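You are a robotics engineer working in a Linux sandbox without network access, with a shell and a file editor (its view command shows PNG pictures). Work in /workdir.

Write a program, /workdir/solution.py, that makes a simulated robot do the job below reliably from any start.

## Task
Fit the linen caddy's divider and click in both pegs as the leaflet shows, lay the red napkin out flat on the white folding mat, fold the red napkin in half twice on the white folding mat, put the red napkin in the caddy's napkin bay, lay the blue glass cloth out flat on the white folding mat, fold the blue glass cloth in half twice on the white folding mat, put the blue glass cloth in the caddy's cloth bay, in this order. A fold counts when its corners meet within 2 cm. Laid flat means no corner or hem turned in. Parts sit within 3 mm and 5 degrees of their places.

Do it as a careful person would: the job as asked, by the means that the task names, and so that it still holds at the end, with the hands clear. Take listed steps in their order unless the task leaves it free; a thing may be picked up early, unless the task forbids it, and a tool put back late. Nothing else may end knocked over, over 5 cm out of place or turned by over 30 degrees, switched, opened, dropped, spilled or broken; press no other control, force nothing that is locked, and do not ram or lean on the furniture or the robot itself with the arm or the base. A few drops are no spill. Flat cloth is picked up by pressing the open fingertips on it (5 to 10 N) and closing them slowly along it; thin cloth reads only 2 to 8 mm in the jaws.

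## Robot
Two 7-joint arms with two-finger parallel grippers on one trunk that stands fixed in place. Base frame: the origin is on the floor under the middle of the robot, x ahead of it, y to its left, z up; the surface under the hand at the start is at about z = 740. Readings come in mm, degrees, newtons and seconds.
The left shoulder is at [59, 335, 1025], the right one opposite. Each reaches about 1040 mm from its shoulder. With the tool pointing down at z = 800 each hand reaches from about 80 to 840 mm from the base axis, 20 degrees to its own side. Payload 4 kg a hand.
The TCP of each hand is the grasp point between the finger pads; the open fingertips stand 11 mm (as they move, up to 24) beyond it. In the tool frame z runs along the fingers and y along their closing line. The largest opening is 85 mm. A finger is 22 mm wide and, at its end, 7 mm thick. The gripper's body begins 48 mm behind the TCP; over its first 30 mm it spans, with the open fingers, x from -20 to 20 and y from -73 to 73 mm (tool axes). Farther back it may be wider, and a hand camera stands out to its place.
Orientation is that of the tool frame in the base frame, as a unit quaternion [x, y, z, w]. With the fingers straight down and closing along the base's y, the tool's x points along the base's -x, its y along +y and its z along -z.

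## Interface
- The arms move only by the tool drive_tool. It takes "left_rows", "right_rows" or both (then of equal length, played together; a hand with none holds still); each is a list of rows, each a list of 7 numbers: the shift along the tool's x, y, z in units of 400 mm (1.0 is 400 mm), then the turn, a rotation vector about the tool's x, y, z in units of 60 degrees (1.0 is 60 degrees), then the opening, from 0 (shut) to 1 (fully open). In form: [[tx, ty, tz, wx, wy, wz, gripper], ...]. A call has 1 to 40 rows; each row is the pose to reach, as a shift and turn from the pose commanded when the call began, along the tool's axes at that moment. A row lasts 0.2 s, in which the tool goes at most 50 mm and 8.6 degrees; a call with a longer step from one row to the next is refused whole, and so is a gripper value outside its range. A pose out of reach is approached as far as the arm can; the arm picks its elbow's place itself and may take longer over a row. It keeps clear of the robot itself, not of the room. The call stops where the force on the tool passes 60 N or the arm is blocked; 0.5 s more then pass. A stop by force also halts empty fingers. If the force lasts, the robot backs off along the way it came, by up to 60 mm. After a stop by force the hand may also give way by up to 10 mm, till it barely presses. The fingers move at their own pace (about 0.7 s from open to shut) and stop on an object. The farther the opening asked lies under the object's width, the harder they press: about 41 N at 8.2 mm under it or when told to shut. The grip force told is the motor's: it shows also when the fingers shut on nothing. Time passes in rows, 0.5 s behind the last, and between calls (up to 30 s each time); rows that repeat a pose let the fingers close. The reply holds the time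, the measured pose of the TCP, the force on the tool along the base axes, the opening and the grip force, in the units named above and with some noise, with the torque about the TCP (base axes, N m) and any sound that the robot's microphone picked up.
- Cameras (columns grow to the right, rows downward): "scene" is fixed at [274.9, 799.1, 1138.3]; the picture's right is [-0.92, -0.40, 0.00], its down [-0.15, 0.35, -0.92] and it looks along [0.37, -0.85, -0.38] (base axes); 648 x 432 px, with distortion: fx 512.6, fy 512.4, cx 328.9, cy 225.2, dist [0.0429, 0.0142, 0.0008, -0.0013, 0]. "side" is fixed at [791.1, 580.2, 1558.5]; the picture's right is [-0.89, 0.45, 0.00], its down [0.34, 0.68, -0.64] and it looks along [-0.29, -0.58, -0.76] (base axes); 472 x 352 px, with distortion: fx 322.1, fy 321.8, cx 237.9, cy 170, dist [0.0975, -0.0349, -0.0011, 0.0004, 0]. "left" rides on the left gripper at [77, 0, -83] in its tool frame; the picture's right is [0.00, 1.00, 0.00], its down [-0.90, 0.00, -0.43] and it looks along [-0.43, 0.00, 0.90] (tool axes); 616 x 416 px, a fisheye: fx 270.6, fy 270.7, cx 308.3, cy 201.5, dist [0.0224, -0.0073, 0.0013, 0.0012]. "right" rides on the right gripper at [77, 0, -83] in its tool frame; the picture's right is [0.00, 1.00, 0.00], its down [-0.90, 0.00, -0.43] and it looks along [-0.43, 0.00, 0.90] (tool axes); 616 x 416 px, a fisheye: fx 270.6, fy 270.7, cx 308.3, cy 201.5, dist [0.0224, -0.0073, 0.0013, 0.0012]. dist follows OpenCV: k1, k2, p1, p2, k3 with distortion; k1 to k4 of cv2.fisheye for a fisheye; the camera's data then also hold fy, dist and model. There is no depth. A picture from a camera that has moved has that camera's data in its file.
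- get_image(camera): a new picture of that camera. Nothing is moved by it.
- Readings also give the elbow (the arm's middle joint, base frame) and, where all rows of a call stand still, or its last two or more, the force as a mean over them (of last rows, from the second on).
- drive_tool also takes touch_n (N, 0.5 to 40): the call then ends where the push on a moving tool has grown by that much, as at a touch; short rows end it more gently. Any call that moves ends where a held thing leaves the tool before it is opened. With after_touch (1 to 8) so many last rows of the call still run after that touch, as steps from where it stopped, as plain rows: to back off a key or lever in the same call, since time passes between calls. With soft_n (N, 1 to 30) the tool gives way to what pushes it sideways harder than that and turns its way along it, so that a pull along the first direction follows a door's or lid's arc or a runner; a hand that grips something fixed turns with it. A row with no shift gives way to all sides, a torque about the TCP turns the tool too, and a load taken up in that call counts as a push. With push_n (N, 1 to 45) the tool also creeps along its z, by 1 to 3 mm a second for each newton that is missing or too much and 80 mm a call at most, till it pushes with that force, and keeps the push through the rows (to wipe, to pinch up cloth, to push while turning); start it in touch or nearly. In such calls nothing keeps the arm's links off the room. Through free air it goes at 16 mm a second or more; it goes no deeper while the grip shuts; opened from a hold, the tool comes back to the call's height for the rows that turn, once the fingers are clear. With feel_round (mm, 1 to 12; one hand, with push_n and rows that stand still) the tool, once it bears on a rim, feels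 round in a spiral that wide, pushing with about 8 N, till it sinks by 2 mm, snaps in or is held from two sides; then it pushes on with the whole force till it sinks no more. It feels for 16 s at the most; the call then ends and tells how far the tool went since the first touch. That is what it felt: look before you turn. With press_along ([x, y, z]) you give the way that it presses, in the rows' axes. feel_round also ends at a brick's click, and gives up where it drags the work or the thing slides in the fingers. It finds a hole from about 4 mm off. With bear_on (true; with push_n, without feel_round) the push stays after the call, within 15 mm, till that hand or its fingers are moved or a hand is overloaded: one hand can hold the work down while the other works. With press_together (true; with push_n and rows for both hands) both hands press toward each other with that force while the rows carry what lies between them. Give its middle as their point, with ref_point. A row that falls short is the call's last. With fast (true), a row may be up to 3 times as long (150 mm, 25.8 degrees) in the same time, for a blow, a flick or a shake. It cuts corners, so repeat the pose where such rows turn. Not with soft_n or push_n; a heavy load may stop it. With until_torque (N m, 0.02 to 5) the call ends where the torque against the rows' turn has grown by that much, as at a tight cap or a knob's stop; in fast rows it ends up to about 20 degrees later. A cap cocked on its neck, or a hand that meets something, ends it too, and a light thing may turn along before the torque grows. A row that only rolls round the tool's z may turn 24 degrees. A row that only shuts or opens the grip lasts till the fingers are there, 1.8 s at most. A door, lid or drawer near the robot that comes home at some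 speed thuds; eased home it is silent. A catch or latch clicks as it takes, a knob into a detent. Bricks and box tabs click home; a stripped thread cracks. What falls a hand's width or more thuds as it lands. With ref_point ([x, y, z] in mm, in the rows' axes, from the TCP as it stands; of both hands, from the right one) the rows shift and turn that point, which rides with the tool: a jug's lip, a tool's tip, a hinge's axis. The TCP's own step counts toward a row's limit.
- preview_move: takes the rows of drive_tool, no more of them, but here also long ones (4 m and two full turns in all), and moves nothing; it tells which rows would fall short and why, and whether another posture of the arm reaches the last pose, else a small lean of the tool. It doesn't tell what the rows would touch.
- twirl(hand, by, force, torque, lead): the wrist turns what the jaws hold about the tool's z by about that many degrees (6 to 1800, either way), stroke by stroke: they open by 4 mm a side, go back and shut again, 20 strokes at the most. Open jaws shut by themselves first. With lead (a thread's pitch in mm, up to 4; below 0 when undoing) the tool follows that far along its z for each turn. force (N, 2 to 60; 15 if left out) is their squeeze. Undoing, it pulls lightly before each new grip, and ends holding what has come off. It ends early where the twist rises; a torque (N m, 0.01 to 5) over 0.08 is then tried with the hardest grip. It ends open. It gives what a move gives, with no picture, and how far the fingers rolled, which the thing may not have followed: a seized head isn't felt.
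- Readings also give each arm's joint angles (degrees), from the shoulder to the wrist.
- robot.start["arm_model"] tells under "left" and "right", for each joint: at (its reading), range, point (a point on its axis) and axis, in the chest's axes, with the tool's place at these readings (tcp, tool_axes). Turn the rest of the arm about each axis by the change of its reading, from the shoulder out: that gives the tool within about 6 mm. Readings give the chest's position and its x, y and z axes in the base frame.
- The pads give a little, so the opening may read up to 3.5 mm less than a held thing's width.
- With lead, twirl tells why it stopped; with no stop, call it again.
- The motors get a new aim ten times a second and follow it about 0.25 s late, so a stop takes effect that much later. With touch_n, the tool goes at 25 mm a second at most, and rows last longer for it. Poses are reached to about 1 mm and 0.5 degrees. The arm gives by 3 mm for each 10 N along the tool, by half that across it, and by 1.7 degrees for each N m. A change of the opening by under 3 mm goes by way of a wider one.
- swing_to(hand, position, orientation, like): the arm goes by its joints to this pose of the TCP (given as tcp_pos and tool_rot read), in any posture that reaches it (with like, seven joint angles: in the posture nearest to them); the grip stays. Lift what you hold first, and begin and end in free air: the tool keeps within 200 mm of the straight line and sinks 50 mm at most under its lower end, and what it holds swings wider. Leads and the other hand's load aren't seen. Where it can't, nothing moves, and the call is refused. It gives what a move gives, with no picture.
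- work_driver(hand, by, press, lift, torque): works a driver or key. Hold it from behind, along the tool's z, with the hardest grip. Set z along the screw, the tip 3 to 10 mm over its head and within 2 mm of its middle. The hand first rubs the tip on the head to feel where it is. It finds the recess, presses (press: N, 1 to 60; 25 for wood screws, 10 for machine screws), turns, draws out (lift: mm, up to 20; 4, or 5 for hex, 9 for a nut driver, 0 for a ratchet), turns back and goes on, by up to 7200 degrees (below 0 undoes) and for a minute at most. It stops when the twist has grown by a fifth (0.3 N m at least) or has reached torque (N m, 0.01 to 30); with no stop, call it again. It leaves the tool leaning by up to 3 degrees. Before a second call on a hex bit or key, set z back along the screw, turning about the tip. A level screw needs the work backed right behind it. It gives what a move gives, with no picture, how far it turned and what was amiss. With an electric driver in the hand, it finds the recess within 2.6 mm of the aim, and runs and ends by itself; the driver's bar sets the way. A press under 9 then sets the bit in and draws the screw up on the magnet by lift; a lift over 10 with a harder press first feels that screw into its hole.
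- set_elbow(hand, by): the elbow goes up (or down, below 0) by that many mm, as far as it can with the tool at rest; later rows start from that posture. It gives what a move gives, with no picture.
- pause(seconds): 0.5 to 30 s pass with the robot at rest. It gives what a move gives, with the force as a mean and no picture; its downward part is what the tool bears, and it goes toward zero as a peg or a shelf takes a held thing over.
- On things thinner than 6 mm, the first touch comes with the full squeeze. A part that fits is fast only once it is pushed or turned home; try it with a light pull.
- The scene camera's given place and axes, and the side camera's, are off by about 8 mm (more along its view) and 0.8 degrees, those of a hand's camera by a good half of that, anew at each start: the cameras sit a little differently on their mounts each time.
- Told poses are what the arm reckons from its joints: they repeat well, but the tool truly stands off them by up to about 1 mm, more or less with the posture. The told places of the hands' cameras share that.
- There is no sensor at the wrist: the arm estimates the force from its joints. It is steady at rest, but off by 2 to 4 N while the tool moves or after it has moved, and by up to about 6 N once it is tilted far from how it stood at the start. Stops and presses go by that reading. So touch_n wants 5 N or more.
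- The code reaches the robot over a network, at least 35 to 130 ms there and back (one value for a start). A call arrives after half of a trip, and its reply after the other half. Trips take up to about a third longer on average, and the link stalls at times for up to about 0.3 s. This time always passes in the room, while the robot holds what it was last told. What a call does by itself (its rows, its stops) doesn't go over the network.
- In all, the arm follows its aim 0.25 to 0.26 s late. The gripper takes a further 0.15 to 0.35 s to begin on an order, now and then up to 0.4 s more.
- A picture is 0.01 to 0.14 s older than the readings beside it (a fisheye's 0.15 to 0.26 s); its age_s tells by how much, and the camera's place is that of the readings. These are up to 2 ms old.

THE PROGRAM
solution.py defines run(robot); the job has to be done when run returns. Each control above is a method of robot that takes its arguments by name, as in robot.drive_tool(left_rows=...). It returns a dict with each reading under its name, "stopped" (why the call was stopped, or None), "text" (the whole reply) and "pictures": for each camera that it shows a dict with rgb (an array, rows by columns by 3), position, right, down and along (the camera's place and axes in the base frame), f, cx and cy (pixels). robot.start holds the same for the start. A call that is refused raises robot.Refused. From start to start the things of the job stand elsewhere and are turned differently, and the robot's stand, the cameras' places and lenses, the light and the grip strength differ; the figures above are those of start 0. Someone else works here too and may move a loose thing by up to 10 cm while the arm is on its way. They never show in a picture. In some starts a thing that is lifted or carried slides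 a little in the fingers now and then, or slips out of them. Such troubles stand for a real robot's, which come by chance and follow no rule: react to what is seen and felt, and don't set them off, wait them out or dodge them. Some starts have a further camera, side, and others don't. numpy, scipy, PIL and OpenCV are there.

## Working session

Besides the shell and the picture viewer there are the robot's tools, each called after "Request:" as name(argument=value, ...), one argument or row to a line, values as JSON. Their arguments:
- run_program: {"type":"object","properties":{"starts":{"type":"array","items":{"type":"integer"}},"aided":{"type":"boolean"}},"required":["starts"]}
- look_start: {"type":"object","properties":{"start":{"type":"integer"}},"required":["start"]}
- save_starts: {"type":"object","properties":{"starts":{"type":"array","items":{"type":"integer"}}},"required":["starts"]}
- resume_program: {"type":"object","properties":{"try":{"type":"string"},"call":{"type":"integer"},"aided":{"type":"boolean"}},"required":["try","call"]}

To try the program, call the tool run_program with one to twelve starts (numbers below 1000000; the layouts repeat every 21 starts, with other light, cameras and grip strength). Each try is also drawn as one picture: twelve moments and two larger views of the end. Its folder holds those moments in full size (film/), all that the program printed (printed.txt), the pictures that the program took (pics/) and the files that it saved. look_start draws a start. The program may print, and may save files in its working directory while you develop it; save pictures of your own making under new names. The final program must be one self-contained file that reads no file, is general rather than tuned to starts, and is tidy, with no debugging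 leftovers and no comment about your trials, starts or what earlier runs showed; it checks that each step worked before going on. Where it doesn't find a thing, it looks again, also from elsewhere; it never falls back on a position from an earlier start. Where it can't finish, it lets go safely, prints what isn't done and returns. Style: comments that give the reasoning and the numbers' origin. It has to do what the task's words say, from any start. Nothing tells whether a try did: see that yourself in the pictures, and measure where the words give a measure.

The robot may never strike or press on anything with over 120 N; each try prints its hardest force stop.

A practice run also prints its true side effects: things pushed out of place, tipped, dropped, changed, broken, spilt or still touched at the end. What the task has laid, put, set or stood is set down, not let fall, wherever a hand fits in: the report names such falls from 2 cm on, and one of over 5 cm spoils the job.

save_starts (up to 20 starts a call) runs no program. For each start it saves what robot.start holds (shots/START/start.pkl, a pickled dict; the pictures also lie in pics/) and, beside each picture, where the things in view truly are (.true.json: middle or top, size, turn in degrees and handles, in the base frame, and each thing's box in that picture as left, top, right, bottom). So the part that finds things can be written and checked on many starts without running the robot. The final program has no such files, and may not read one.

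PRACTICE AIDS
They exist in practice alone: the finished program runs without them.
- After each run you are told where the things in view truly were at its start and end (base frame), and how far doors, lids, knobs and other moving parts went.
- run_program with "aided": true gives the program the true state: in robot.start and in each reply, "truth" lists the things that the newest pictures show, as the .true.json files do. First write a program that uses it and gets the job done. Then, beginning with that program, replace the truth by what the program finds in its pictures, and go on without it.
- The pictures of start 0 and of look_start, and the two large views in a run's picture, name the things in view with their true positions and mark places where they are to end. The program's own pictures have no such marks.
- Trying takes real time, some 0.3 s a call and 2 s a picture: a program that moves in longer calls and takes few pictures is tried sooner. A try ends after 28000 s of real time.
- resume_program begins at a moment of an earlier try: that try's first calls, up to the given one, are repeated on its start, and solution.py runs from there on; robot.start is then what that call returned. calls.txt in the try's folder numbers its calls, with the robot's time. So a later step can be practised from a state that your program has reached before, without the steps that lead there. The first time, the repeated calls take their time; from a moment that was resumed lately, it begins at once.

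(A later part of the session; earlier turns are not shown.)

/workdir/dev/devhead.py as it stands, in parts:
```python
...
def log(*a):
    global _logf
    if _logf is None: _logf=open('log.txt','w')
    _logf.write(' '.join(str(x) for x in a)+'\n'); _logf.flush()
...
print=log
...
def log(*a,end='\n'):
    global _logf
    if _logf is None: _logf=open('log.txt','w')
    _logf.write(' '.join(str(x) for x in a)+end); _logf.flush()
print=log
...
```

View /workdir/view/a.png

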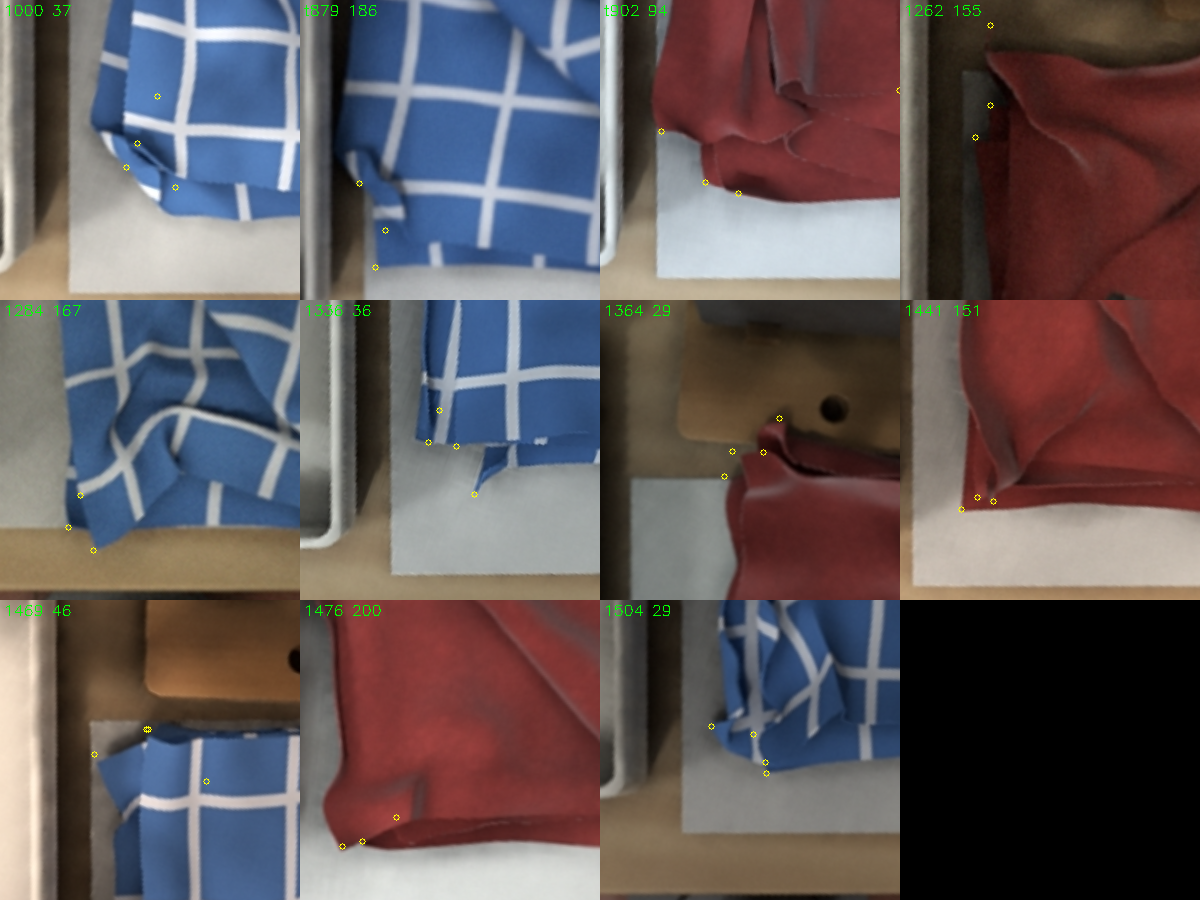

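```bash
cd /workdir; for d in runs/069_* runs/050_*; do echo "== $d $(head -c 300 $d/log.txt | grep -o '^red\|^blue' | head -1)"; awk '/MOVE fold/{f=1} f&&/pinched|over pitch|^ONCE|^TWICE|left behind/{print substr($0,1,190)}' $d/log.txt | awk '/^ONCE/{if(o++>0&&!p)next} {print} /pinched/{p=0;o=0}' | head -9; done
```

```text
== runs/069_start1766 red
  pinched [('r', 'W40', 'lean0', 2.1), ('l', 'W40', 'lean0', 2.1)]  r:c3[-19, 1, 0] l:c2[-22, -6, 0]
  over pitch [-3, -3] lean [0, 0]  r:c3[-18, 0, 0] r:c0[-22, -22, -3] l:c1[-13, 12, -7] l:c2[-22, -6, -1]
ONCE t=283 sides [292, 137, 300, 140] l(ahead 7 in -10 z 14/1) r(ahead -5 in 5 z 15/6) top 15
== runs/069_start1788 blue
  pinched [('r', 'W40', 'lean0', 2.8), ('l', 'W40', 'lean-3', 2.8)]  r:c3[-3, -6, -7] l:c0[-24, -4, -1]
  over pitch [-3, -3] lean [0, -4]  r:c3[-2, -7, -4] r:c2[28, 18, -6] l:c0[-24, -3, -1] l:c1[-17, 20, -9]
ONCE t=337 sides [133, 308, 111, 307] l(ahead 18 in -5 z 12/3) r(ahead -19 in 43 z 9/1) top 18
== runs/069_start1812 red
  pinched [('r', 'W40', 'lean0', 2.0), ('l', 'W40', 'lean0', 2.3)]  r:c0[-25, 3, 5] l:c1[-9, 0, 12]
  over pitch [-3, -3] lean [0, 0]  r:c0[-13, 11, 7] r:c3[-9, -20, 3] l:c1[-9, 0, 12] l:c2[-22, 27, -2]
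ONCE t=366 sides [289, 138, 300, 145] l(ahead -9 in 12 z 2/3) r(ahead -3 in -1 z 13/15) top 15
== runs/069_start1835 blue
== runs/069_start1861 red
  pinched [('r', 'W40', 'lean0', 2.3), ('l', 'W40', 'lean0', 2.0)]  r:c1[-7, 0, 21] l:c2[-8, -1, 8]
  over pitch [-3, -3] lean [-12, 0]  r:c1[-6, 0, 21] r:c0[-18, -23, -13] l:c2[-7, 0, 8] l:c3[-22, 24, -2]
ONCE t=346 sides [140, 303, 136, 287] l(ahead 19 in 18 z 12/1) r(ahead 6 in -0 z 6/1) top 21
== runs/069_start1887 blue
  pinched [('r', 'W40', 'lean0', 8.4), ('l', 'W40', 'lean0', 2.4)]  r:c1[11, 0, 6] l:c2[-24, -4, 2]
  over pitch [-3, -3] lean [0, 0]  r:c1[12, -1, 6] r:c0[28, 25, -2] l:c2[-24, -3, 2] l:c3[-16, 24, -7]
ONCE t=277 sides [137, 310, 127, 307] l(ahead -6 in -6 z 13/2) r(ahead -11 in 21 z 13/1) top 16
  pinched [('r', 'W41', 'lean0', 3.1), ('l', 'W42', 'lean-16', 2.4)]  r:c1[15, -5, 13] r:c0[20, -1, -5] l:c1[-94, 1, -17]
  left behind? 0.00 of 54  r:c1[15, -5, 13] r:c0[20, -2, -5] l:c1[-95, 5, -28]
  over pitch [-3, -3] lean [0, -16]  r:c1[14, -6, 13] r:c0[21, -3, -6] r:c3[16, 19, -13] r:c2[39, 12, -8] l:c1[-100, 9, -16]
TWICE t=501 sides [161, 144, 165, 150] SPREAD xy 49 3d 49 L2-4 [[-9, 22], [35, 0], [10, 1]] z [1, 5, 3, 14] top 23
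== runs/069_start1910 red
  pinched [('l', 'W40', 'lean3', 0.0), ('r', 'W40', 'lean-12', 2.0)]  l:c0[-14, 15, 2] r:c3[-2, -14, -12]
  pinched [('l', 'W49', 'lean4', 0.0)]  l:c0[-15, 14, -2]
  pinched [('l', 'W58', 'lean3', 1.5)]  l:c0[-17, 0, -7]
  over pitch [-43, -3] lean [-3, -12]  l:c0[-17, 1, -7] l:c1[-18, -7, -25] r:c3[-5, -16, -3] r:c2[-13, 27, -12]
ONCE t=275 sides [297, 139, 295, 146] l(ahead 12 in 5 z 8/1) r(ahead -31 in 19 z 21/1) top 21
== runs/069_start1914 blue
  pinched [('r', 'W40', 'lean0', 1.9), ('l', 'W40', 'lean0', 2.4)]  r:c2[17, 0, 0] l:c3[-8, 1, 13]
  over pitch [-8, -3] lean [0, 0]  r:c2[18, 0, 0] r:c1[21, 22, -9] l:c3[-8, 1, 13] l:c0[-23, 22, -8]
ONCE t=300 sides [276, 145, 280, 152] l(ahead 16 in 16 z 9/1) r(ahead 1 in 2 z 13/1) top 15
== runs/069_start1940 red
  pinched [('r', 'W40', 'lean0', 1.9), ('l', 'W40', 'lean0', 1.9)]  r:c2[20, -1, 1] l:c1[-8, 0, 24]
  over pitch [-3, -3] lean [0, 0]  r:c2[19, -1, 0] r:c3[18, 26, -7] l:c1[-8, 0, 24] l:c0[-20, 19, -3]
ONCE t=267 sides [289, 146, 300, 142] l(ahead 4 in 3 z 2/3) r(ahead -11 in -4 z 13/1) top 15
== runs/069_start1966 blue
== runs/069_start1994 red
  pinched [('r', 'W40', 'lean0', 1.5), ('l', 'W40', 'lean0', 2.0)]  r:c0[14, 0, -1] l:c3[-19, -5, 3]
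  over pitch [-3, -3] lean [0, 0]  r:c0[14, 0, -1] r:c1[17, 18, -8] l:c3[-19, -5, 2] l:c2[-20, 27, -7]
ONCE t=326 sides [293, 137, 288, 136] l(ahead 3 in 16 z 17/1) r(ahead 8 in -1 z 9/1) top 17
== runs/069_start2001 blue
  pinched [('r', 'W40', 'lean0', 2.4), ('l', 'W40', 'lean0', 2.4)]  r:c2[-14, 1, 10] l:c1[-3, 1, 22]
  over pitch [-3, -3] lean [0, 0]  r:c2[-14, 1, 11] r:c3[-22, -15, -5] l:c1[-4, 1, 22] l:c0[-25, 20, 1]
ONCE t=252 sides [303, 124, 312, 129] l(ahead 4 in 12 z 3/4) r(ahead 9 in 5 z 13/3) top 16
  pinched [('r', 'W41', 'lean-15', 3.6), ('l', 'W42', 'lean-3', 8.8)]  r:c0[17, 3, 9] r:c1[27, -2, 13] l:c0[-98, 3, -5]
  left behind? 0.00 of 54  r:c0[29, -3, 0] r:c1[26, -4, 12] l:c0[-110, 6, -18]
  over pitch [-7, -3] lean [-24, -4]  r:c1[27, -5, 12] r:c0[30, 5, 5] r:c3[35, -11, -2] l:c0[-112, -12, -10]
TWICE t=443 sides [143, 190, 159, 185] SPREAD xy 70 3d 75 L2-4 [[-7, 19], [46, -26], [43, -11]] z [3, 4, 31, 7] top 31
== runs/050_start1262 red
  pinched [('l', 'W40', 'lean0', 1.5), ('r', 'W40', 'lean0', 1.5)]  l:c0[-18, -3, -4] r:c1[11, 1, 13]
  over pitch [-3, -3] lean [0, 4]  l:c0[-17, -6, -2] l:c3[-10, -18, -6] r:c1[12, 0, 13] r:c2[18, -22, 3]
ONCE t=217 sides [288, 131, 294, 142] l(ahead -9 in -13 z 12/3) r(ahead 3 in 12 z 4/7) top 18
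  pinched [('l', 'W41', 'lean3', 2.0), ('r', 'W42', 'lean-27', 2.5)]  l:c3[1, -15, -10] l:c0[23, -6, 20] r:c3[-71, 16, -54]
  over pitch [-3, -3] lean [3, -28]  l:c0[19, -9, 18] l:c1[27, 5, -14] l:c2[21, 19, -12] r:c3[-14, 71, -6]
TWICE t=257 sides [148, 144, 149, 138] SPREAD xy 155 3d 155 L2-4 [[-13, 6], [31, 0], [-88, -100]] z [5, 2, 12, 13] top 24
  pinched [('l', 'W42', 'lean0', 2.0)]  l:c2[-22, 13, -9] l:c0[-23, -12, 10] l:c1[-28, 24, -14]
== runs/050_start1284 blue
  pinched [('r', 'W40', 'lean0', 0.0), ('l', 'W40', 'lean0', 2.4)]  r:c0[6, -9, 5] l:c1[-3, 0, -2]
  pinched [('r', 'W49', 'lean0', 2.4)]  r:c0[-2, 0, 15]
  over pitch [-3, -3] lean [4, 0]  r:c0[-2, 0, 15] r:c3[22, 18, 0] l:c1[-3, 0, -1] l:c2[-19, 23, -2]
ONCE t=331 sides [159, 283, 169, 282] l(ahead -1 in 17 z 16/4) r(ahead 35 in 14 z 6/10) top 16
  pinched [('l', 'W41', 'lean0', 3.2), ('r', 'W42', 'lean-8', 1.9)]  l:c0[21, 1, 8] l:c3[-23, -33, 4] r:c3[-103, 29, -16]
  over pitch [-3, -3] lean [0, -8]  l:c1[5, 17, 3] l:c0[20, 1, 6] l:c2[1, 28, -8] r:c3[-23, 80, 37]
TWICE t=381 sides [160, 140, 156, 143] SPREAD xy 167 3d 169 L2-4 [[5, 13], [-5, 22], [-109, -109]] z [1, 12, 7, 32] top 32
  pinched [('l', 'W62', 'lean-7', 5.6)]  l:c2[-9, -13, -7] l:c1[-22, -5, -5] l:c0[-31, -11, -5]
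== runs/050_start1310 red
== runs/050_start1336 blue
  pinched [('r', 'W36', 'lean0', 2.0), ('l', 'W40', 'lean0', 2.0)]  r:c1[21, -1, 15] l:c0[-21, 1, -1]
  over pitch [-8, -3] lean [0, 0]  r:c1[21, 0, 14] r:c2[17, 22, -10] l:c0[-23, -2, 0] l:c3[-42, -7, -5]
ONCE t=329 sides [284, 148, 269, 161] l(ahead 31 in 14 z 8/1) r(ahead 6 in -8 z 5/1) top 17
  pinched [('l', 'W41', 'lean-4', 3.2), ('r', 'W42', 'lean-7', 3.6)]  l:c1[26, -1, 7] l:c2[27, 0, 7] r:c1[-121, 0, -17]
  over pitch [-3, -3] lean [-4, -9]  l:c3[7, 22, -11] l:c1[27, -1, 7] l:c2[27, 1, 5] l:c0[39, 2, -8] r:c3[-107, -20, -27]
TWICE t=376 sides [140, 157, 149, 163] SPREAD xy 36 3d 37 L2-4 [[-13, 34], [5, 14], [-6, 15]] z [1, 8, 14, 7] top 22
  pinched [('l', 'W42', 'lean0', 3.6)]  l:c0[2, 1, 9] l:c2[-5, -1, 10] l:c3[-7, 9, -15] l:c1[-16, 8, 7]
== runs/050_start1364 red
  pinched [('l', 'W40', 'lean7', 2.4), ('r', 'W40', 'lean0', 2.1)]  l:c3[-8, -1, 18] r:c0[18, 2, -4]
  over pitch [-3, -3] lean [8, 24]  l:c3[-9, 0, 18] l:c2[-24, -24, -1] r:c0[19, 2, -3] r:c1[14, -31, -5]
ONCE t=237 sides [140, 291, 127, 292] l(ahead -3 in 10 z 3/4) r(ahead -7 in -8 z 15/12) top 17
  pinched [('l', 'W41', 'lean0', 2.4), ('r', 'W42', 'lean-28', 2.1)]  l:c3[10, 0, 14] l:c2[19, 0, -3] r:c3[-98, 0, -43]
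  over pitch [-13, -20] lean [8, -29]  l:c3[10, 0, 14] l:c2[19, 0, -2] l:c0[14, 25, -8] l:c1[29, 15, -9] r:c3[-86, 1, -41]
TWICE t=295 sides [153, 148, 142, 123] SPREAD xy 37 3d 42 L2-4 [[8, -12], [-27, -23], [-22, -9]] z [11, 15, 33, 24] top 33
TWICE t=311 sides [153, 144, 143, 147] SPREAD xy 30 3d 32 L2-4 [[9, -15], [22, -20], [10, -3]] z [10, 11, 21, 22] top 30
  pinched [('l', 'W62', 'lean0', 3.5)]  l:c0[10, -1, -1] l:c1[4, -3, 12] l:c3[34, -8, 15] l:c2[20, -10, 34]
== runs/050_start1383 blue
== runs/050_start1389 red
  pinched [('l', 'W40', 'lean0', 1.4), ('r', 'W40', 'lean0', 2.2)]  l:c0[-28, -6, 13] r:c1[5, 0, 20]
  over pitch [-3, -3] lean [0, 0]  l:c0[-31, 1, 11] l:c3[-30, -28, -6] r:c1[6, -1, 20] r:c2[32, -18, 5]
ONCE t=251 sides [286, 136, 298, 144] l(ahead -4 in -3 z 9/1) r(ahead 5 in 10 z 5/6) top 20
  pinched [('l', 'W41', 'lean3', 7.6), ('r', 'W42', 'lean-43', 0.0)]  l:c2[-107, 25, -3] r:c2[36, -27, 14]
  pinched [('r', 'W51', 'lean-43', 2.2)]  r:c2[18, -3, 6]
== runs/050_start1415 blue
== runs/050_start1441 red
  pinched [('r', 'W40', 'lean0', 2.0), ('l', 'W40', 'lean0', 2.0)]  r:c0[18, 0, 1] l:c1[-17, -9, 7]
  over pitch [-8, -3] lean [0, 0]  r:c3[8, 11, 6] r:c0[18, -2, 1] l:c1[-16, -8, 7] l:c2[-28, 25, -5]
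ONCE t=220 sides [282, 140, 303, 148] l(ahead -3 in 6 z 6/1) r(ahead -12 in -7 z 17/13) top 17
  pinched [('l', 'W41', 'lean-4', 1.7), ('r', 'W42', 'lean-7', 7.6)]  l:c0[17, -7, 11] l:c3[7, -18, 12] r:c3[-106, 22, -9]
  over pitch [-3, -3] lean [-4, -8]  l:c0[18, -6, 11] l:c1[16, 20, -10] l:c2[21, 26, -11] r:c3[-50, 99, 22]
TWICE t=267 sides [146, 152, 150, 137] SPREAD xy 152 3d 155 L2-4 [[-6, -5], [-10, -3], [-123, -89]] z [1, 5, 29, 33] top 33
  pinched [('l', 'W56', 'lean3', 3.3)]  l:c1[0, -1, 2] l:c0[1, -1, 37] l:c2[-6, -39, -8]
== runs/050_start1469 blue
  pinched [('l', 'W40', 'lean0', 2.6), ('r', 'W40', 'lean11', 2.6)]  l:c0[-23, 2, -2] r:c1[15, 6, -5]
  over pitch [-38, -3] lean [0, 12]  l:c3[4, 4, -9] l:c0[-23, 2, -2] r:c1[16, 6, -5] r:c2[17, -26, -6]
ONCE t=318 sides [144, 276, 142, 272] l(ahead 14 in -24 z 24/1) r(ahead -7 in -2 z 16/7) top 24
  pinched [('r', 'W41', 'lean0', 2.6), ('l', 'W42', 'lean-27', 1.9)]  r:c2[19, 1, -1] r:c1[9, 1, 22] l:c1[-101, -5, -29]
  over pitch [-3, -3] lean [0, -28]  r:c3[-4, 2, -10] r:c2[19, 0, -1] r:c1[9, 0, 22] r:c0[19, -20, 1] l:c3[-79, 0, -62]
TWICE t=372 sides [149, 145, 156, 137] SPREAD xy 46 3d 47 L2-4 [[24, 21], [45, 11], [25, 21]] z [1, 10, 8, 12] top 28
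  pinched [('l', 'W42', 'lean0', 35.2)]  l:c1[14, 4, -11] l:c2[22, 14, -13] l:c0[19, 24, -14]
== runs/050_start1476 red
  pinched [('r', 'W38', 'lean0', 2.1), ('l', 'W40', 'lean0', 1.7)]  r:c0[33, -4, 6] l:c1[-14, 0, 10]
  over pitch [-3, -3] lean [0, 0]  r:c0[33, -5, 5] l:c1[-15, 0, 10] l:c2[-29, 21, 3]
ONCE t=285 sides [144, 295, 139, 300] l(ahead -11 in 13 z 1/11) r(ahead -8 in 2 z 19/1) top 19
  pinched [('l', 'W41', 'lean-4', 2.3), ('r', 'W42', 'lean-15', 2.7)]  l:c0[30, -5, 4] l:c3[29, -20, -6] r:c0[-109, 3, -36]
  over pitch [-3, -3] lean [-4, -16]  l:c1[18, 9, -10] l:c0[27, -10, 7] l:c2[29, 25, -6] r:c1[-102, -5, -43]
TWICE t=334 sides [137, 147, 155, 148] SPREAD xy 201 3d 201 L2-4 [[-14, -10], [8, 2], [-134, -140]] z [10, 1, 19, 14] top 29
  pinched [('l', 'W62', 'lean-4', 8.4)]  l:c1[3, 1, 3] l:c2[-13, 0, 7] l:c0[-23, 19, 17]
== runs/050_start1504 blue
  pinched [('r', 'W40', 'lean0', 2.5), ('l', 'W40', 'lean0', 1.9)]  r:c1[26, -8, -1] l:c2[-18, -11, -1]
  over pitch [-8, -3] lean [0, 0]  r:c1[25, -9, -1] r:c0[33, 26, -9] l:c2[-22, -1, -3] l:c3[-28, 28, -7]
ONCE t=212 sides [127, 301, 128, 310] l(ahead 15 in 7 z 11/1) r(ahead -11 in 9 z 20/2) top 20
  pinched [('l', 'W41', 'lean-3', 2.8), ('r', 'W42', 'lean-19', 1.9)]  l:c1[12, -1, 21] l:c0[34, -1, 5] r:c1[-85, 1, -18]
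  over pitch [-3, -3] lean [-4, -20]  l:c1[13, 8, 20] l:c0[33, 0, 5] l:c3[20, 26, -10] l:c2[37, 22, -7] r:c1[-90, -6, -16]
TWICE t=260 sides [137, 149, 152, 157] SPREAD xy 29 3d 29 L2-4 [[-5, 16], [17, -3], [-4, 12]] z [1, 1, 2, 14] top 29
  pinched [('l', 'W56', 'lean-20', 2.8)]  l:c1[-4, 0, -5] l:c3[13, 11, -10] l:c2[16, 9, 17] l:c0[16, -4, 40]
```

```bash
cd /workdir; ls runs | sed 's/_start.*//' | uniq -c | awk '{printf "%s:%s ",$2,$1}'; echo; for d in runs/04[4-8]_*; do l=$(grep -h '^ONCE\|^TWICE' $d/log.txt 2>/dev/null| cut -c1-150 | head -4); [ -n "$l" ] && echo "== $d" && echo "$l"; done | head -70
```

```text
003:1 004:1 005:2 006:3 007:1 008:1 009:1 010:2 011:1 012:1 013:1 014:1 015:1 016:1 017:1 018:1 019:1 020:1 021:1 022:1 023:1 024:6 025:2 026:8 027:3 028:4 029:4 030:1 031:1 032:1 033:4 034:12 035:12 036:1 037:1 038:1 039:1 040:1 041:1 042:1 043:1 044:1 045:12 046:1 047:1 048:12 049:12 050:12 051:1 052:1 053:1 054:1 055:1 056:1 057:1 058:1 059:1 060:1 061:1 062:12 063:1 064:1 065:1 066:1 067:1 068:1 069:12 
== runs/044_start496
ONCE t=242 sides [318, 147, 314, 113] ERR [((0, 1), [33, -7, 1]), ((3, 2), [0, 7, -14])] z [7, 8, 1, 15] top 20
TWICE t=275 sides [139, 133, 134, 179] SPREAD xy 17 3d 23 [[-5, 6], [9, -4], [1, -1], [-5, -1]] z [22, 9, 1, 15] top 46
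== runs/045_start552
ONCE t=277 sides [147, 292, 160, 297] ERR [((0, 3), [-4, -12, 1]), ((1, 2), [-48, -2, 1])] z [1, 0, 1, 2] top 15
TWICE t=315 sides [161, 135, 168, 152] SPREAD xy 52 3d 53 [[-2, 5], [30, -1], [-22, 5], [-6, -10]] z [1, 14, 23, 1] top 25
== runs/045_start675
ONCE t=317 sides [145, 281, 140, 295] ERR [((0, 3), [9, 2, 0]), ((1, 2), [9, -7, -6])] z [1, 7, 1, 1] top 17
TWICE t=353 sides [154, 142, 131, 172] SPREAD xy 69 3d 73 [[-24, 18], [-2, 13], [2, 0], [25, -31]] z [5, 1, 1, 27] top 27
== runs/048_start1000
ONCE t=380 sides [308, 128, 306, 137] ERR [((0, 1), [13, 0, -19]), ((3, 2), [-3, -11, -6])] z [20, 1, 4, 10] top 20
TWICE t=422 sides [165, 146, 143, 158] SPREAD xy 38 3d 38 [[-16, -11], [22, -4], [2, 5], [-8, 9]] z [3, 1, 18, 12] top 33
== runs/048_start827
ONCE t=214 sides [125, 301, 130, 303] ERR [((0, 1), [13, -12, 2]), ((3, 2), [0, -1, 3])] z [1, 3, 4, 1] top 20
== runs/048_start879
ONCE t=184 sides [305, 133, 318, 139] ERR [((0, 1), [4, 9, 8]), ((3, 2), [-11, 4, 6])] z [1, 9, 8, 2] top 19
TWICE t=228 sides [153, 150, 156, 140] SPREAD xy 187 3d 187 [[96, -90], [-16, 36], [-48, 30], [-32, 26]] z [18, 13, 1, 1] top 38
== runs/048_start902
ONCE t=218 sides [298, 133, 301, 144] ERR [((0, 3), [6, 13, 7]), ((1, 2), [13, -2, 17])] z [1, 0, 17, 8] top 42
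TWICE t=258 sides [136, 152, 142, 168] SPREAD xy 94 3d 94 [[23, -58], [-14, 17], [-16, 7], [7, 35]] z [7, 0, 16, 2] top 28
== runs/048_start951
ONCE t=301 sides [318, 122, 312, 150] ERR [((0, 1), [-4, 12, 3]), ((3, 2), [-15, 10, 8])] z [1, 4, 12, 4] top 32
```

```bash
cd /workdir; for d in runs/06[3-9]_*; do awk -v d=$d '/MOVE fold/{f=1} (f||d!~/069/)&&/nudged|^ONCE|^TWICE/{print substr(d,6) " " substr($0,1,170)}' $d/log.txt; done | head -90
```

```text
065_start1504    nudged [[-7, 8], [0, -10]] -> [[-2, 4, 0], [-1, -4, 0], [0, -5, 1], [-1, 4, 0]]
065_start1504    nudged [[-4, 3], [-8, -2]] -> [[-5, 1, -1], [-3, 0, 0], [0, 0, 0], [-1, 1, 0]]
065_start1504 ONCE t=283 sides [158, 308, 158, 308] l(ahead -35 in -36 z 5/1) r(ahead 46 in 133 z -1/1) top 51
065_start1504    nudged [[28, -28], [28, -28]] -> [[1, 1, 0], [2, -7, 0], [7, -8, 0], [30, -32, 3]]
065_start1504 ONCE t=346 sides [159, 279, 151, 267] l(ahead -2 in -5 z 10/1) r(ahead 49 in 128 z -1/1) top 47
066_start1504    nudged [[-6, -13], [-6, 2]] -> [[0, -11, 0], [-3, -1, 0], [0, 0, 0], [0, -1, 0]]
066_start1504    nudged [[-6, -24], [-9, 1]] -> [[2, -19, -1], [-3, -3, 0], [0, 0, 0], [0, 0, 1]]
066_start1504    nudged [[-12, 0]] -> [[-1, 0, 1], [-4, 1, 1], [-9, -6, 0], [0, 0, 0]]
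066_start1504    nudged [[12, 0]] -> [[1, 0, 0], [9, -1, -1], [1, 0, -3], [0, 0, 0]]
066_start1504    nudged [[-12, 0]] -> [[0, 0, 0], [-8, 1, 1], [-4, -3, 0], [0, 0, 0]]
066_start1504    nudged [[12, 0]] -> [[2, -1, 0], [9, -2, -1], [2, 1, 0], [0, 0, 0]]
066_start1504    nudged [[0, -12]] -> [[-1, 0, 0], [0, -2, 1], [1, 1, 0], [0, 0, 0]]
066_start1504    nudged [[0, 12]] -> [[0, 1, 0], [-2, 5, -2], [0, 0, 0], [0, 0, 0]]
066_start1504    nudged [[0, 12]] -> [[-5, 10, 1], [-5, 8, 0], [-3, 0, 0], [0, 0, -1]]
066_start1504    nudged [[0, -12]] -> [[0, 0, 0], [0, 0, 0], [0, 0, 0], [0, 0, 0]]
066_start1504    nudged [[12, 0]] -> [[0, 0, 0], [0, 0, 0], [0, 0, 0], [0, 0, 0]]
066_start1504    nudged [[-12, 0]] -> [[0, -3, 0], [0, -2, 0], [-2, 0, 0], [0, 0, 0]]
069_start1766 ONCE t=283 sides [292, 137, 300, 140] l(ahead 7 in -10 z 14/1) r(ahead -5 in 5 z 15/6) top 15
069_start1788 ONCE t=337 sides [133, 308, 111, 307] l(ahead 18 in -5 z 12/3) r(ahead -19 in 43 z 9/1) top 18
069_start1788    nudged [[-9, 0]] -> [[0, 0, 0], [0, 0, 0], [0, 0, 0], [-6, -2, 0]]
069_start1788 ONCE t=388 sides [136, 317, 150, 307] l(ahead 25 in -9 z 4/3) r(ahead -9 in 56 z 16/1) top 16
069_start1788    nudged [[9, 10], [-9, 0]] -> [[4, 6, -3], [2, 2, 0], [0, 0, 0], [-4, 0, 0]]
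069_start1788 ONCE t=439 sides [126, 314, 109, 304] l(ahead 21 in -6 z 1/3) r(ahead -8 in 58 z 16/1) top 16
069_start1788    nudged [[0, 9]] -> [[-3, 7, 1], [0, 0, -1], [0, 0, 0], [0, 0, 0]]
069_start1788 ONCE t=493 sides [122, 319, 152, 305] l(ahead 16 in -10 z 3/2) r(ahead 25 in 35 z 25/1) top 25
069_start1812 ONCE t=366 sides [289, 138, 300, 145] l(ahead -9 in 12 z 2/3) r(ahead -3 in -1 z 13/15) top 15
069_start1861 ONCE t=346 sides [140, 303, 136, 287] l(ahead 19 in 18 z 12/1) r(ahead 6 in -0 z 6/1) top 21
069_start1887 ONCE t=277 sides [137, 310, 127, 307] l(ahead -6 in -6 z 13/2) r(ahead -11 in 21 z 13/1) top 16
069_start1887    nudged [[0, -9], [-9, 0]] -> [[0, 0, 0], [-3, -1, 0], [0, 0, 0], [0, 0, 0]]
069_start1887 ONCE t=320 sides [139, 315, 134, 305] l(ahead -5 in -6 z 14/2) r(ahead -6 in 25 z 12/1) top 15
069_start1887    nudged [[-10, -9]] -> [[0, 0, 0], [-4, -7, -1], [0, 0, 0], [0, 0, 0]]
069_start1887 ONCE t=364 sides [138, 316, 139, 301] l(ahead -4 in -6 z 10/2) r(ahead 2 in 29 z 10/1) top 15
069_start1887    nudged [[17, 9]] -> [[0, 0, 0], [17, 10, 0], [12, -15, -1], [0, 0, -1]]
069_start1887 ONCE t=429 sides [312, 137, 307, 129] l(ahead 12 in 1 z 8/1) r(ahead -8 in 12 z 10/1) top 16
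069_start1887 TWICE t=501 sides [161, 144, 165, 150] SPREAD xy 49 3d 49 L2-4 [[-9, 22], [35, 0], [10, 1]] z [1, 5, 3, 14] top 23
069_start1910 ONCE t=275 sides [297, 139, 295, 146] l(ahead 12 in 5 z 8/1) r(ahead -31 in 19 z 21/1) top 21
069_start1910    nudged [[9, -10]] -> [[6, 0, -2], [0, 0, 0], [0, 0, 0], [6, -2, -9]]
069_start1910 ONCE t=320 sides [296, 146, 303, 152] l(ahead 19 in 4 z 5/1) r(ahead -27 in 21 z 7/1) top 16
069_start1910    nudged [[10, 9]] -> [[0, 1, -1], [0, 0, 0], [0, 0, 0], [9, 9, 1]]
069_start1910 ONCE t=364 sides [296, 149, 289, 151] l(ahead 19 in 4 z 3/1) r(ahead -18 in 31 z 10/1) top 16
069_start1910    nudged [[0, -9]] -> [[0, 0, 0], [0, 0, 0], [0, 0, 0], [-1, -5, -3]]
069_start1910 ONCE t=406 sides [296, 151, 296, 152] l(ahead 19 in 4 z 3/1) r(ahead -20 in 25 z 7/1) top 16
069_start1914 ONCE t=300 sides [276, 145, 280, 152] l(ahead 16 in 16 z 9/1) r(ahead 1 in 2 z 13/1) top 15
069_start1914    nudged [[17, 9]] -> [[0, 0, 0], [0, 0, 0], [-2, 3, 0], [13, 11, 5]]
069_start1914 ONCE t=344 sides [279, 151, 278, 142] l(ahead 4 in 4 z 6/1) r(ahead 7 in 5 z 11/1) top 15
069_start1940 ONCE t=267 sides [289, 146, 300, 142] l(ahead 4 in 3 z 2/3) r(ahead -11 in -4 z 13/1) top 15
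069_start1994 ONCE t=326 sides [293, 137, 288, 136] l(ahead 3 in 16 z 17/1) r(ahead 8 in -1 z 9/1) top 17
069_start2001 ONCE t=252 sides [303, 124, 312, 129] l(ahead 4 in 12 z 3/4) r(ahead 9 in 5 z 13/3) top 16
069_start2001 ONCE t=290 sides [304, 128, 311, 130] l(ahead 4 in 11 z 3/4) r(ahead 15 in -1 z 6/2) top 17
069_start2001    nudged [[-10, 16], [9, 0]] -> [[0, 0, 0], [-2, 5, 17], [6, 1, 3], [0, 1, 1]]
069_start2001 ONCE t=331 sides [129, 311, 139, 310] l(ahead 3 in 1 z 4/3) r(ahead 18 in 4 z 5/3) top 17
069_start2001    nudged [[0, -9], [17, -9]] -> [[-1, 0, -1], [-1, -8, -2], [17, -10, 3], [0, -1, -1]]
069_start2001 ONCE t=376 sides [129, 309, 133, 308] l(ahead 4 in 7 z 2/2) r(ahead 3 in -5 z 8/2) top 19
069_start2001 TWICE t=443 sides [143, 190, 159, 185] SPREAD xy 70 3d 75 L2-4 [[-7, 19], [46, -26], [43, -11]] z [3, 4, 31, 7] top 31
```

```bash
cd /workdir; for s in 1812 1914; do echo "== $s"; awk '/MOVE fold/{exit} /^LOOK|TRUTH  t=|MOVE|DEFECTS|smoothed|nudged|Laying|lay:|pinched/{print substr($0,1,200)}' runs/069_start$s/log.txt | sed 's/  TRUTH  \(t=[0-9]*\).*/\1/' | awk '/^LOOK/{printf "%s ", substr($0,1,32); next} {print}'; done
```

```text
== 1812
LOOK 1 red area 0.25 box [162.   t=41
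 MOVE drag [0.8] [('c3', 42, 34, 'z-1')]
  pinched [('r', 'W42', 'lean0', 2.9)]  r:c0[12, -37, -17] r:c3[-39, -10, -15]
LOOK 2 red area 0.29 box [265.   t=71
LOOK 3 red area 0.31 box [289.9  t=75
 MOVE pair 0.64 cost 26 [0.95, 0.69] [('c2', 0, -1, 'z10'), ('c3', 89, 43, 'z1')]
  pinched [('l', 'W32', 'lean0', 1.6), ('r', 'W45', 'lean0', 2.0)]  l:c2[-2, 0, 1] l:c1[-33, -22, -6] r:c3[-41, -42, -15]
Laying out the red cloth: it slid from the fingers.
LOOK 4 red area 0.39 box [178.9  t=117
LOOK 5 red area 0.42 box [177.4  t=120
 MOVE pair 0.41 cost 14 [0.77, 0.16] [('c1', -1, 0, 'z7'), ('c3', 100, 34, 'z1')]
  pinched [('l', 'W43', 'lean0', 1.6), ('r', 'W52', 'lean0', 4.0)]  l:c1[-1, 0, 13] l:c2[-32, 21, 1] r:c3[-34, -51, -15]
  lay: held 22 [3.6 3.6] beyond True cost 12 flip False
LOOK 6 red area 0.73 box [289.9  t=162
LOOK 7 red area 0.73 box [288.9  t=164
 MOVE pair 0.68 cost 99 [0.95, 0.95] [('c1', 0, 0, 'z9'), ('c2', 0, 2, 'z16')]
  pinched [('l', 'W32', 'lean0', 0.0), ('r', 'W32', 'lean0', 2.0)]  l:c1[1, -30, -8] r:c2[-1, 0, 12]
Laying out the red cloth: the fingers missed the cloth.
LOOK 8 red area 0.73 box [289.2  t=190
 MOVE pair 0.29 cost 11 [0.95, 0.06] [('c2', -1, 0, 'z10'), ('c3', 1, -58, 'z-1')]
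  pinched [('l', 'W32', 'lean0', 1.6), ('r', 'W52', 'lean0', 2.0)]  l:c2[-1, 0, 11] r:c3[56, 9, -13]
  lay: held 12 [77. 77.] beyond False cost 9 flip True
LOOK 9 red area 0.89 box [286.5  t=232
LOOK 10 red area 0.92 box [284.9 t=236
 MOVE pair 0.95 cost 29 [0.95, 0.95] [('c1', -4, -2, 'z1'), ('c0', -6, 1, 'z-1')]
  pinched [('l', 'W32', 'lean0', 2.0), ('r', 'W32', 'lean-7', 1.6)]  l:c1[1, 0, 0] r:c0[-4, 0, 1]
  lay: held 12 [7.5 7.5] beyond True cost 16 flip True
Laying out the red cloth: it slid from the fingers.
LOOK 11 red area 0.92 box [297.2 t=276
LOOK 12 red area 0.98 box [295.4 t=279
  DEFECTS  c0FR(in -3 side 0 z 1 gap 3) c1FL(in 11 side -0 z 8 gap 6) c2NL(in -3 side 3 z 5 gap 0) c3NR(in 50 side 4 z 8 gap 21) d [284, 283, 252, 256] open 0.98
  smoothed -12 [('l', 'lean0', 'z-1.6', 72.4, [2.0, 2.0, 8.0])] 
LOOK 13 red area 1.00 box [298.1 t=298
  DEFECTS  c0FR(in -3 side -0 z 1 gap 2) c1FL(in 11 side -1 z 8 gap 6) c2NL(in -3 side 3 z 5 gap 0) c3NR(in 13 side 5 z 13 gap 5) d [284, 283, 282, 284] open 0.99
   nudged [[9, 16], [32, 8]] -> [[31, 11, 0], [5, 13, 1], [0, -11, 0], [27, -10, 0]]
LOOK 14 red area 1.01 box [298.3 t=313
  DEFECTS  c0FR(in -3 side 1 z 1 gap 3) c1FL(in 13 side 1 z 9 gap 7) c2NL(in -4 side 1 z 5 gap 1) c3NR(in 12 side 7 z 13 gap 4) d [286, 286, 281, 286] open 1.0
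   nudged [[6, 2], [-8, -3]] -> [[0, 1, 0], [2, 0, -1], [0, 0, 1], [0, 0, 0]]
LOOK 15 red area 1.01 box [298.4 t=327
  DEFECTS  c0FR(in -1 side 1 z 1 gap 3) c1FL(in 14 side -2 z 8 gap 9) c2NL(in -3 side 2 z 6 gap 1) c3NR(in 14 side 5 z 13 gap 6) d [285, 288, 281, 286] open 1.0
== 1914
LOOK 1 blue area 0.22 box [174.3 t=42
 MOVE drag [0.8] [('c1', 7, 8, 'z-1')]
  pinched [('r', 'W42', 'lean0', 8.0)]  r:c1[-4, 3, -9]
LOOK 2 blue area 0.40 box [144.4 t=70
 MOVE pair 0.54 cost 22 [0.65, 0.8] [('c2', 66, 63, 'z9'), ('c0', 52, -36, 'z1')]
  pinched [('l', 'W46', 'lean0', 2.9), ('r', 'W42', 'lean0', 2.9)]  l:c2[-66, -26, -15] r:c0[43, -15, -13]
  lay: held 30 [73.6 33.6] beyond False cost 8 flip True
LOOK 3 blue area 0.51 box [363.9 t=109
 MOVE pair 0.59 cost 19 [0.8, 0.8] [('c3', -2, 0, 'z5'), ('c0', 29, 43, 'z0')]
  pinched [('l', 'W42', 'lean0', 2.4), ('r', 'W42', 'lean0', 3.2)]  l:c3[0, 0, 7] r:c0[-44, -4, -10]
  lay: held 24 [19.4 20.6] beyond True cost 19 flip True
LOOK 4 blue area 0.72 box [258.3 t=150
 MOVE pair 0.72 cost 22 [0.63, 0.95] [('c3', 16, 22, 'z12'), ('c2', -3, -1, 'z3')]
  pinched [('l', 'W47', 'lean0', 3.5), ('r', 'W32', 'lean0', 1.9)]  l:c3[14, -1, 25] r:c2[-1, -1, 0]
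  lay: held 22 [16.5 56.5] beyond True cost 24 flip True
LOOK 5 blue area 0.97 box [271.  t=188
  DEFECTS  c0NL(in -9 side -7 z 1 gap 2) c1NR(in -5 side -0 z 1 gap 0) c2FR(in 3 side -4 z 9 gap 2) c3FL(in -0 side 6 z 6 gap 3) d [239, 307, 260, 303] open 0.93
   nudged [[-33, 9], [-6, -31]] -> [[-25, 3, 0], [-2, -29, 0], [-2, 9, 0], [-26, 3, 0]]
LOOK 6 blue area 1.01 box [275.4 t=203
LOOK 7 blue area 1.01 box [276.2 t=206
  DEFECTS  c0NL(in -4 side -5 z 1 gap 2) c1NR(in -6 side 2 z 1 gap 1) c2FR(in 3 side -4 z 9 gap 1) c3FL(in -1 side 7 z 6 gap 2) d [271, 306, 254, 302] open 0.97
   nudged [[13, 8], [-9, -5]] -> [[5, 0, 0], [-3, 0, 0], [-7, -5, 1], [8, 5, 7]]
LOOK 8 blue area 1.01 box [275.2 t=220
  DEFECTS  c0NL(in -4 side -3 z 1 gap 0) c1NR(in -3 side -1 z 1 gap 1) c2FR(in 3 side -3 z 10 gap 1) c3FL(in 3 side 5 z 5 gap 4) d [271, 302, 261, 306] open 0.98
  smoothed -12 [('l', 'lean0', 'z-0.4', 70.7, [-3.0, -0.0, 8.0])] 
LOOK 9 blue area 1.01 box [278.  t=236
  DEFECTS  c0NL(in -3 side -3 z 1 gap 1) c1NR(in -4 side -1 z 1 gap 1) c2FR(in 3 side -4 z 10 gap 1) c3FL(in -1 side -2 z 8 gap 1) d [272, 302, 268, 306] open 0.97
   nudged [[-9, 0], [11, 1]] -> [[-6, -2, 0], [5, 0, 0], [9, 2, -1], [-5, 2, 0]]
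LOOK 10 blue area 1.02 box [316. t=250
  DEFECTS  c0NL(in -1 side -2 z 1 gap 2) c1NR(in -4 side 0 z 1 gap 1) c2FR(in 2 side -4 z 9 gap 1) c3FL(in -1 side -1 z 8 gap 2) d [270, 306, 268, 307] open 0.98
   nudged [[4, 3], [-6, -4]] -> [[1, 1, 0], [-4, -3, 0], [-4, -1, 0], [2, 0, 0]]
LOOK 11 blue area 1.03 box [317. t=263
  DEFECTS  c0NL(in -4 side -3 z 1 gap 1) c1NR(in -4 side -1 z 1 gap 0) c2FR(in 2 side -3 z 9 gap 1) c3FL(in 1 side -1 z 8 gap 1) d [274, 306, 269, 308] open 0.99
```

```bash
cd /workdir; python3 - <<'E'
import re,glob,collections
rows=[]
for f in sorted(glob.glob('runs/069_*/log.txt')+glob.glob('runs/062_*/log.txt')):
    L=[l for l in open(f) if 'DEFECTS' in l]
    seen=set()
    for l in L:
        for m in re.finditer(r'c(\d)([NF])([RL])\(in (-?\d+) side (-?\d+) z (-?\d+) gap (\d+)\)',l):
            c,nf,rl,i,s,z,g=m.groups(); i,s,z,g=map(int,(i,s,z,g))
            key=(c,nf,i//4,z//3,g//3)
            if key in seen: continue
            seen.add(key); rows.append((nf,i,s,z,g,f[5:18]))
for nf in 'NF':
    print(nf)
    for lo,hi in ((0,3),(3,5),(5,7),(7,9),(9,11),(11,14),(14,18),(18,50)):
        r=sorted((i,z) for n,i,s,z,g,f in rows if n==nf and lo<=g<hi)
        if len(r)>22: r=r[::max(1,len(r)//10)]+r[-3:]
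        print(' gap',lo,hi,' '.join('%d/%d'%x for x in r))
E
```

```text
N
 gap 0 3 -9/1 -5/1 -5/2 -4/1 -4/6 -3/1 -3/7 -2/1 -2/8 0/10 1/7 3/22 3/22
 gap 3 5 -10/1 -8/6 -6/1 -6/6 -5/1 -3/1 -2/-1 -1/1 0/1 0/1 1/22 8/29 1/22 5/1 8/29
 gap 5 7 -7/10 -7/11 -5/11 -4/-1 -2/1 6/11 8/1 9/11 13/13 13/25 14/13
 gap 7 9 -1/7 6/1 10/1 12/16
 gap 9 11 9/1 12/3
 gap 11 14 26/13
 gap 14 18 
 gap 18 50 50/8 52/14
F
 gap 0 3 -10/3 -5/1 -4/1 -3/1 -2/1 -2/6 -1/2 1/11 3/8 7/17 14/1 14/6 16/1 18/2
 gap 3 5 -6/3 -5/1 -3/1 -2/9 -1/1 -1/1 0/1 1/2 3/5 6/7 7/15 13/5 17/1 16/5 17/1 17/8
 gap 5 7 -8/19 -7/1 -7/17 -6/14 -5/15 -3/3 2/3 4/3 5/24 8/1 9/1 11/8 13/1 18/4 19/1 21/3
 gap 7 9 2/-1 2/1 3/3 13/9 15/1 15/6 15/7
 gap 9 11 2/-1 5/2 6/1 14/8 17/1 26/1
 gap 11 14 6/0 12/1 13/8 16/9 18/1 18/7 20/1 20/13 22/19
 gap 14 18 15/14 17/13 18/14 26/1 27/1 27/10 28/1 31/8
 gap 18 50 23/15 27/13 28/1
```

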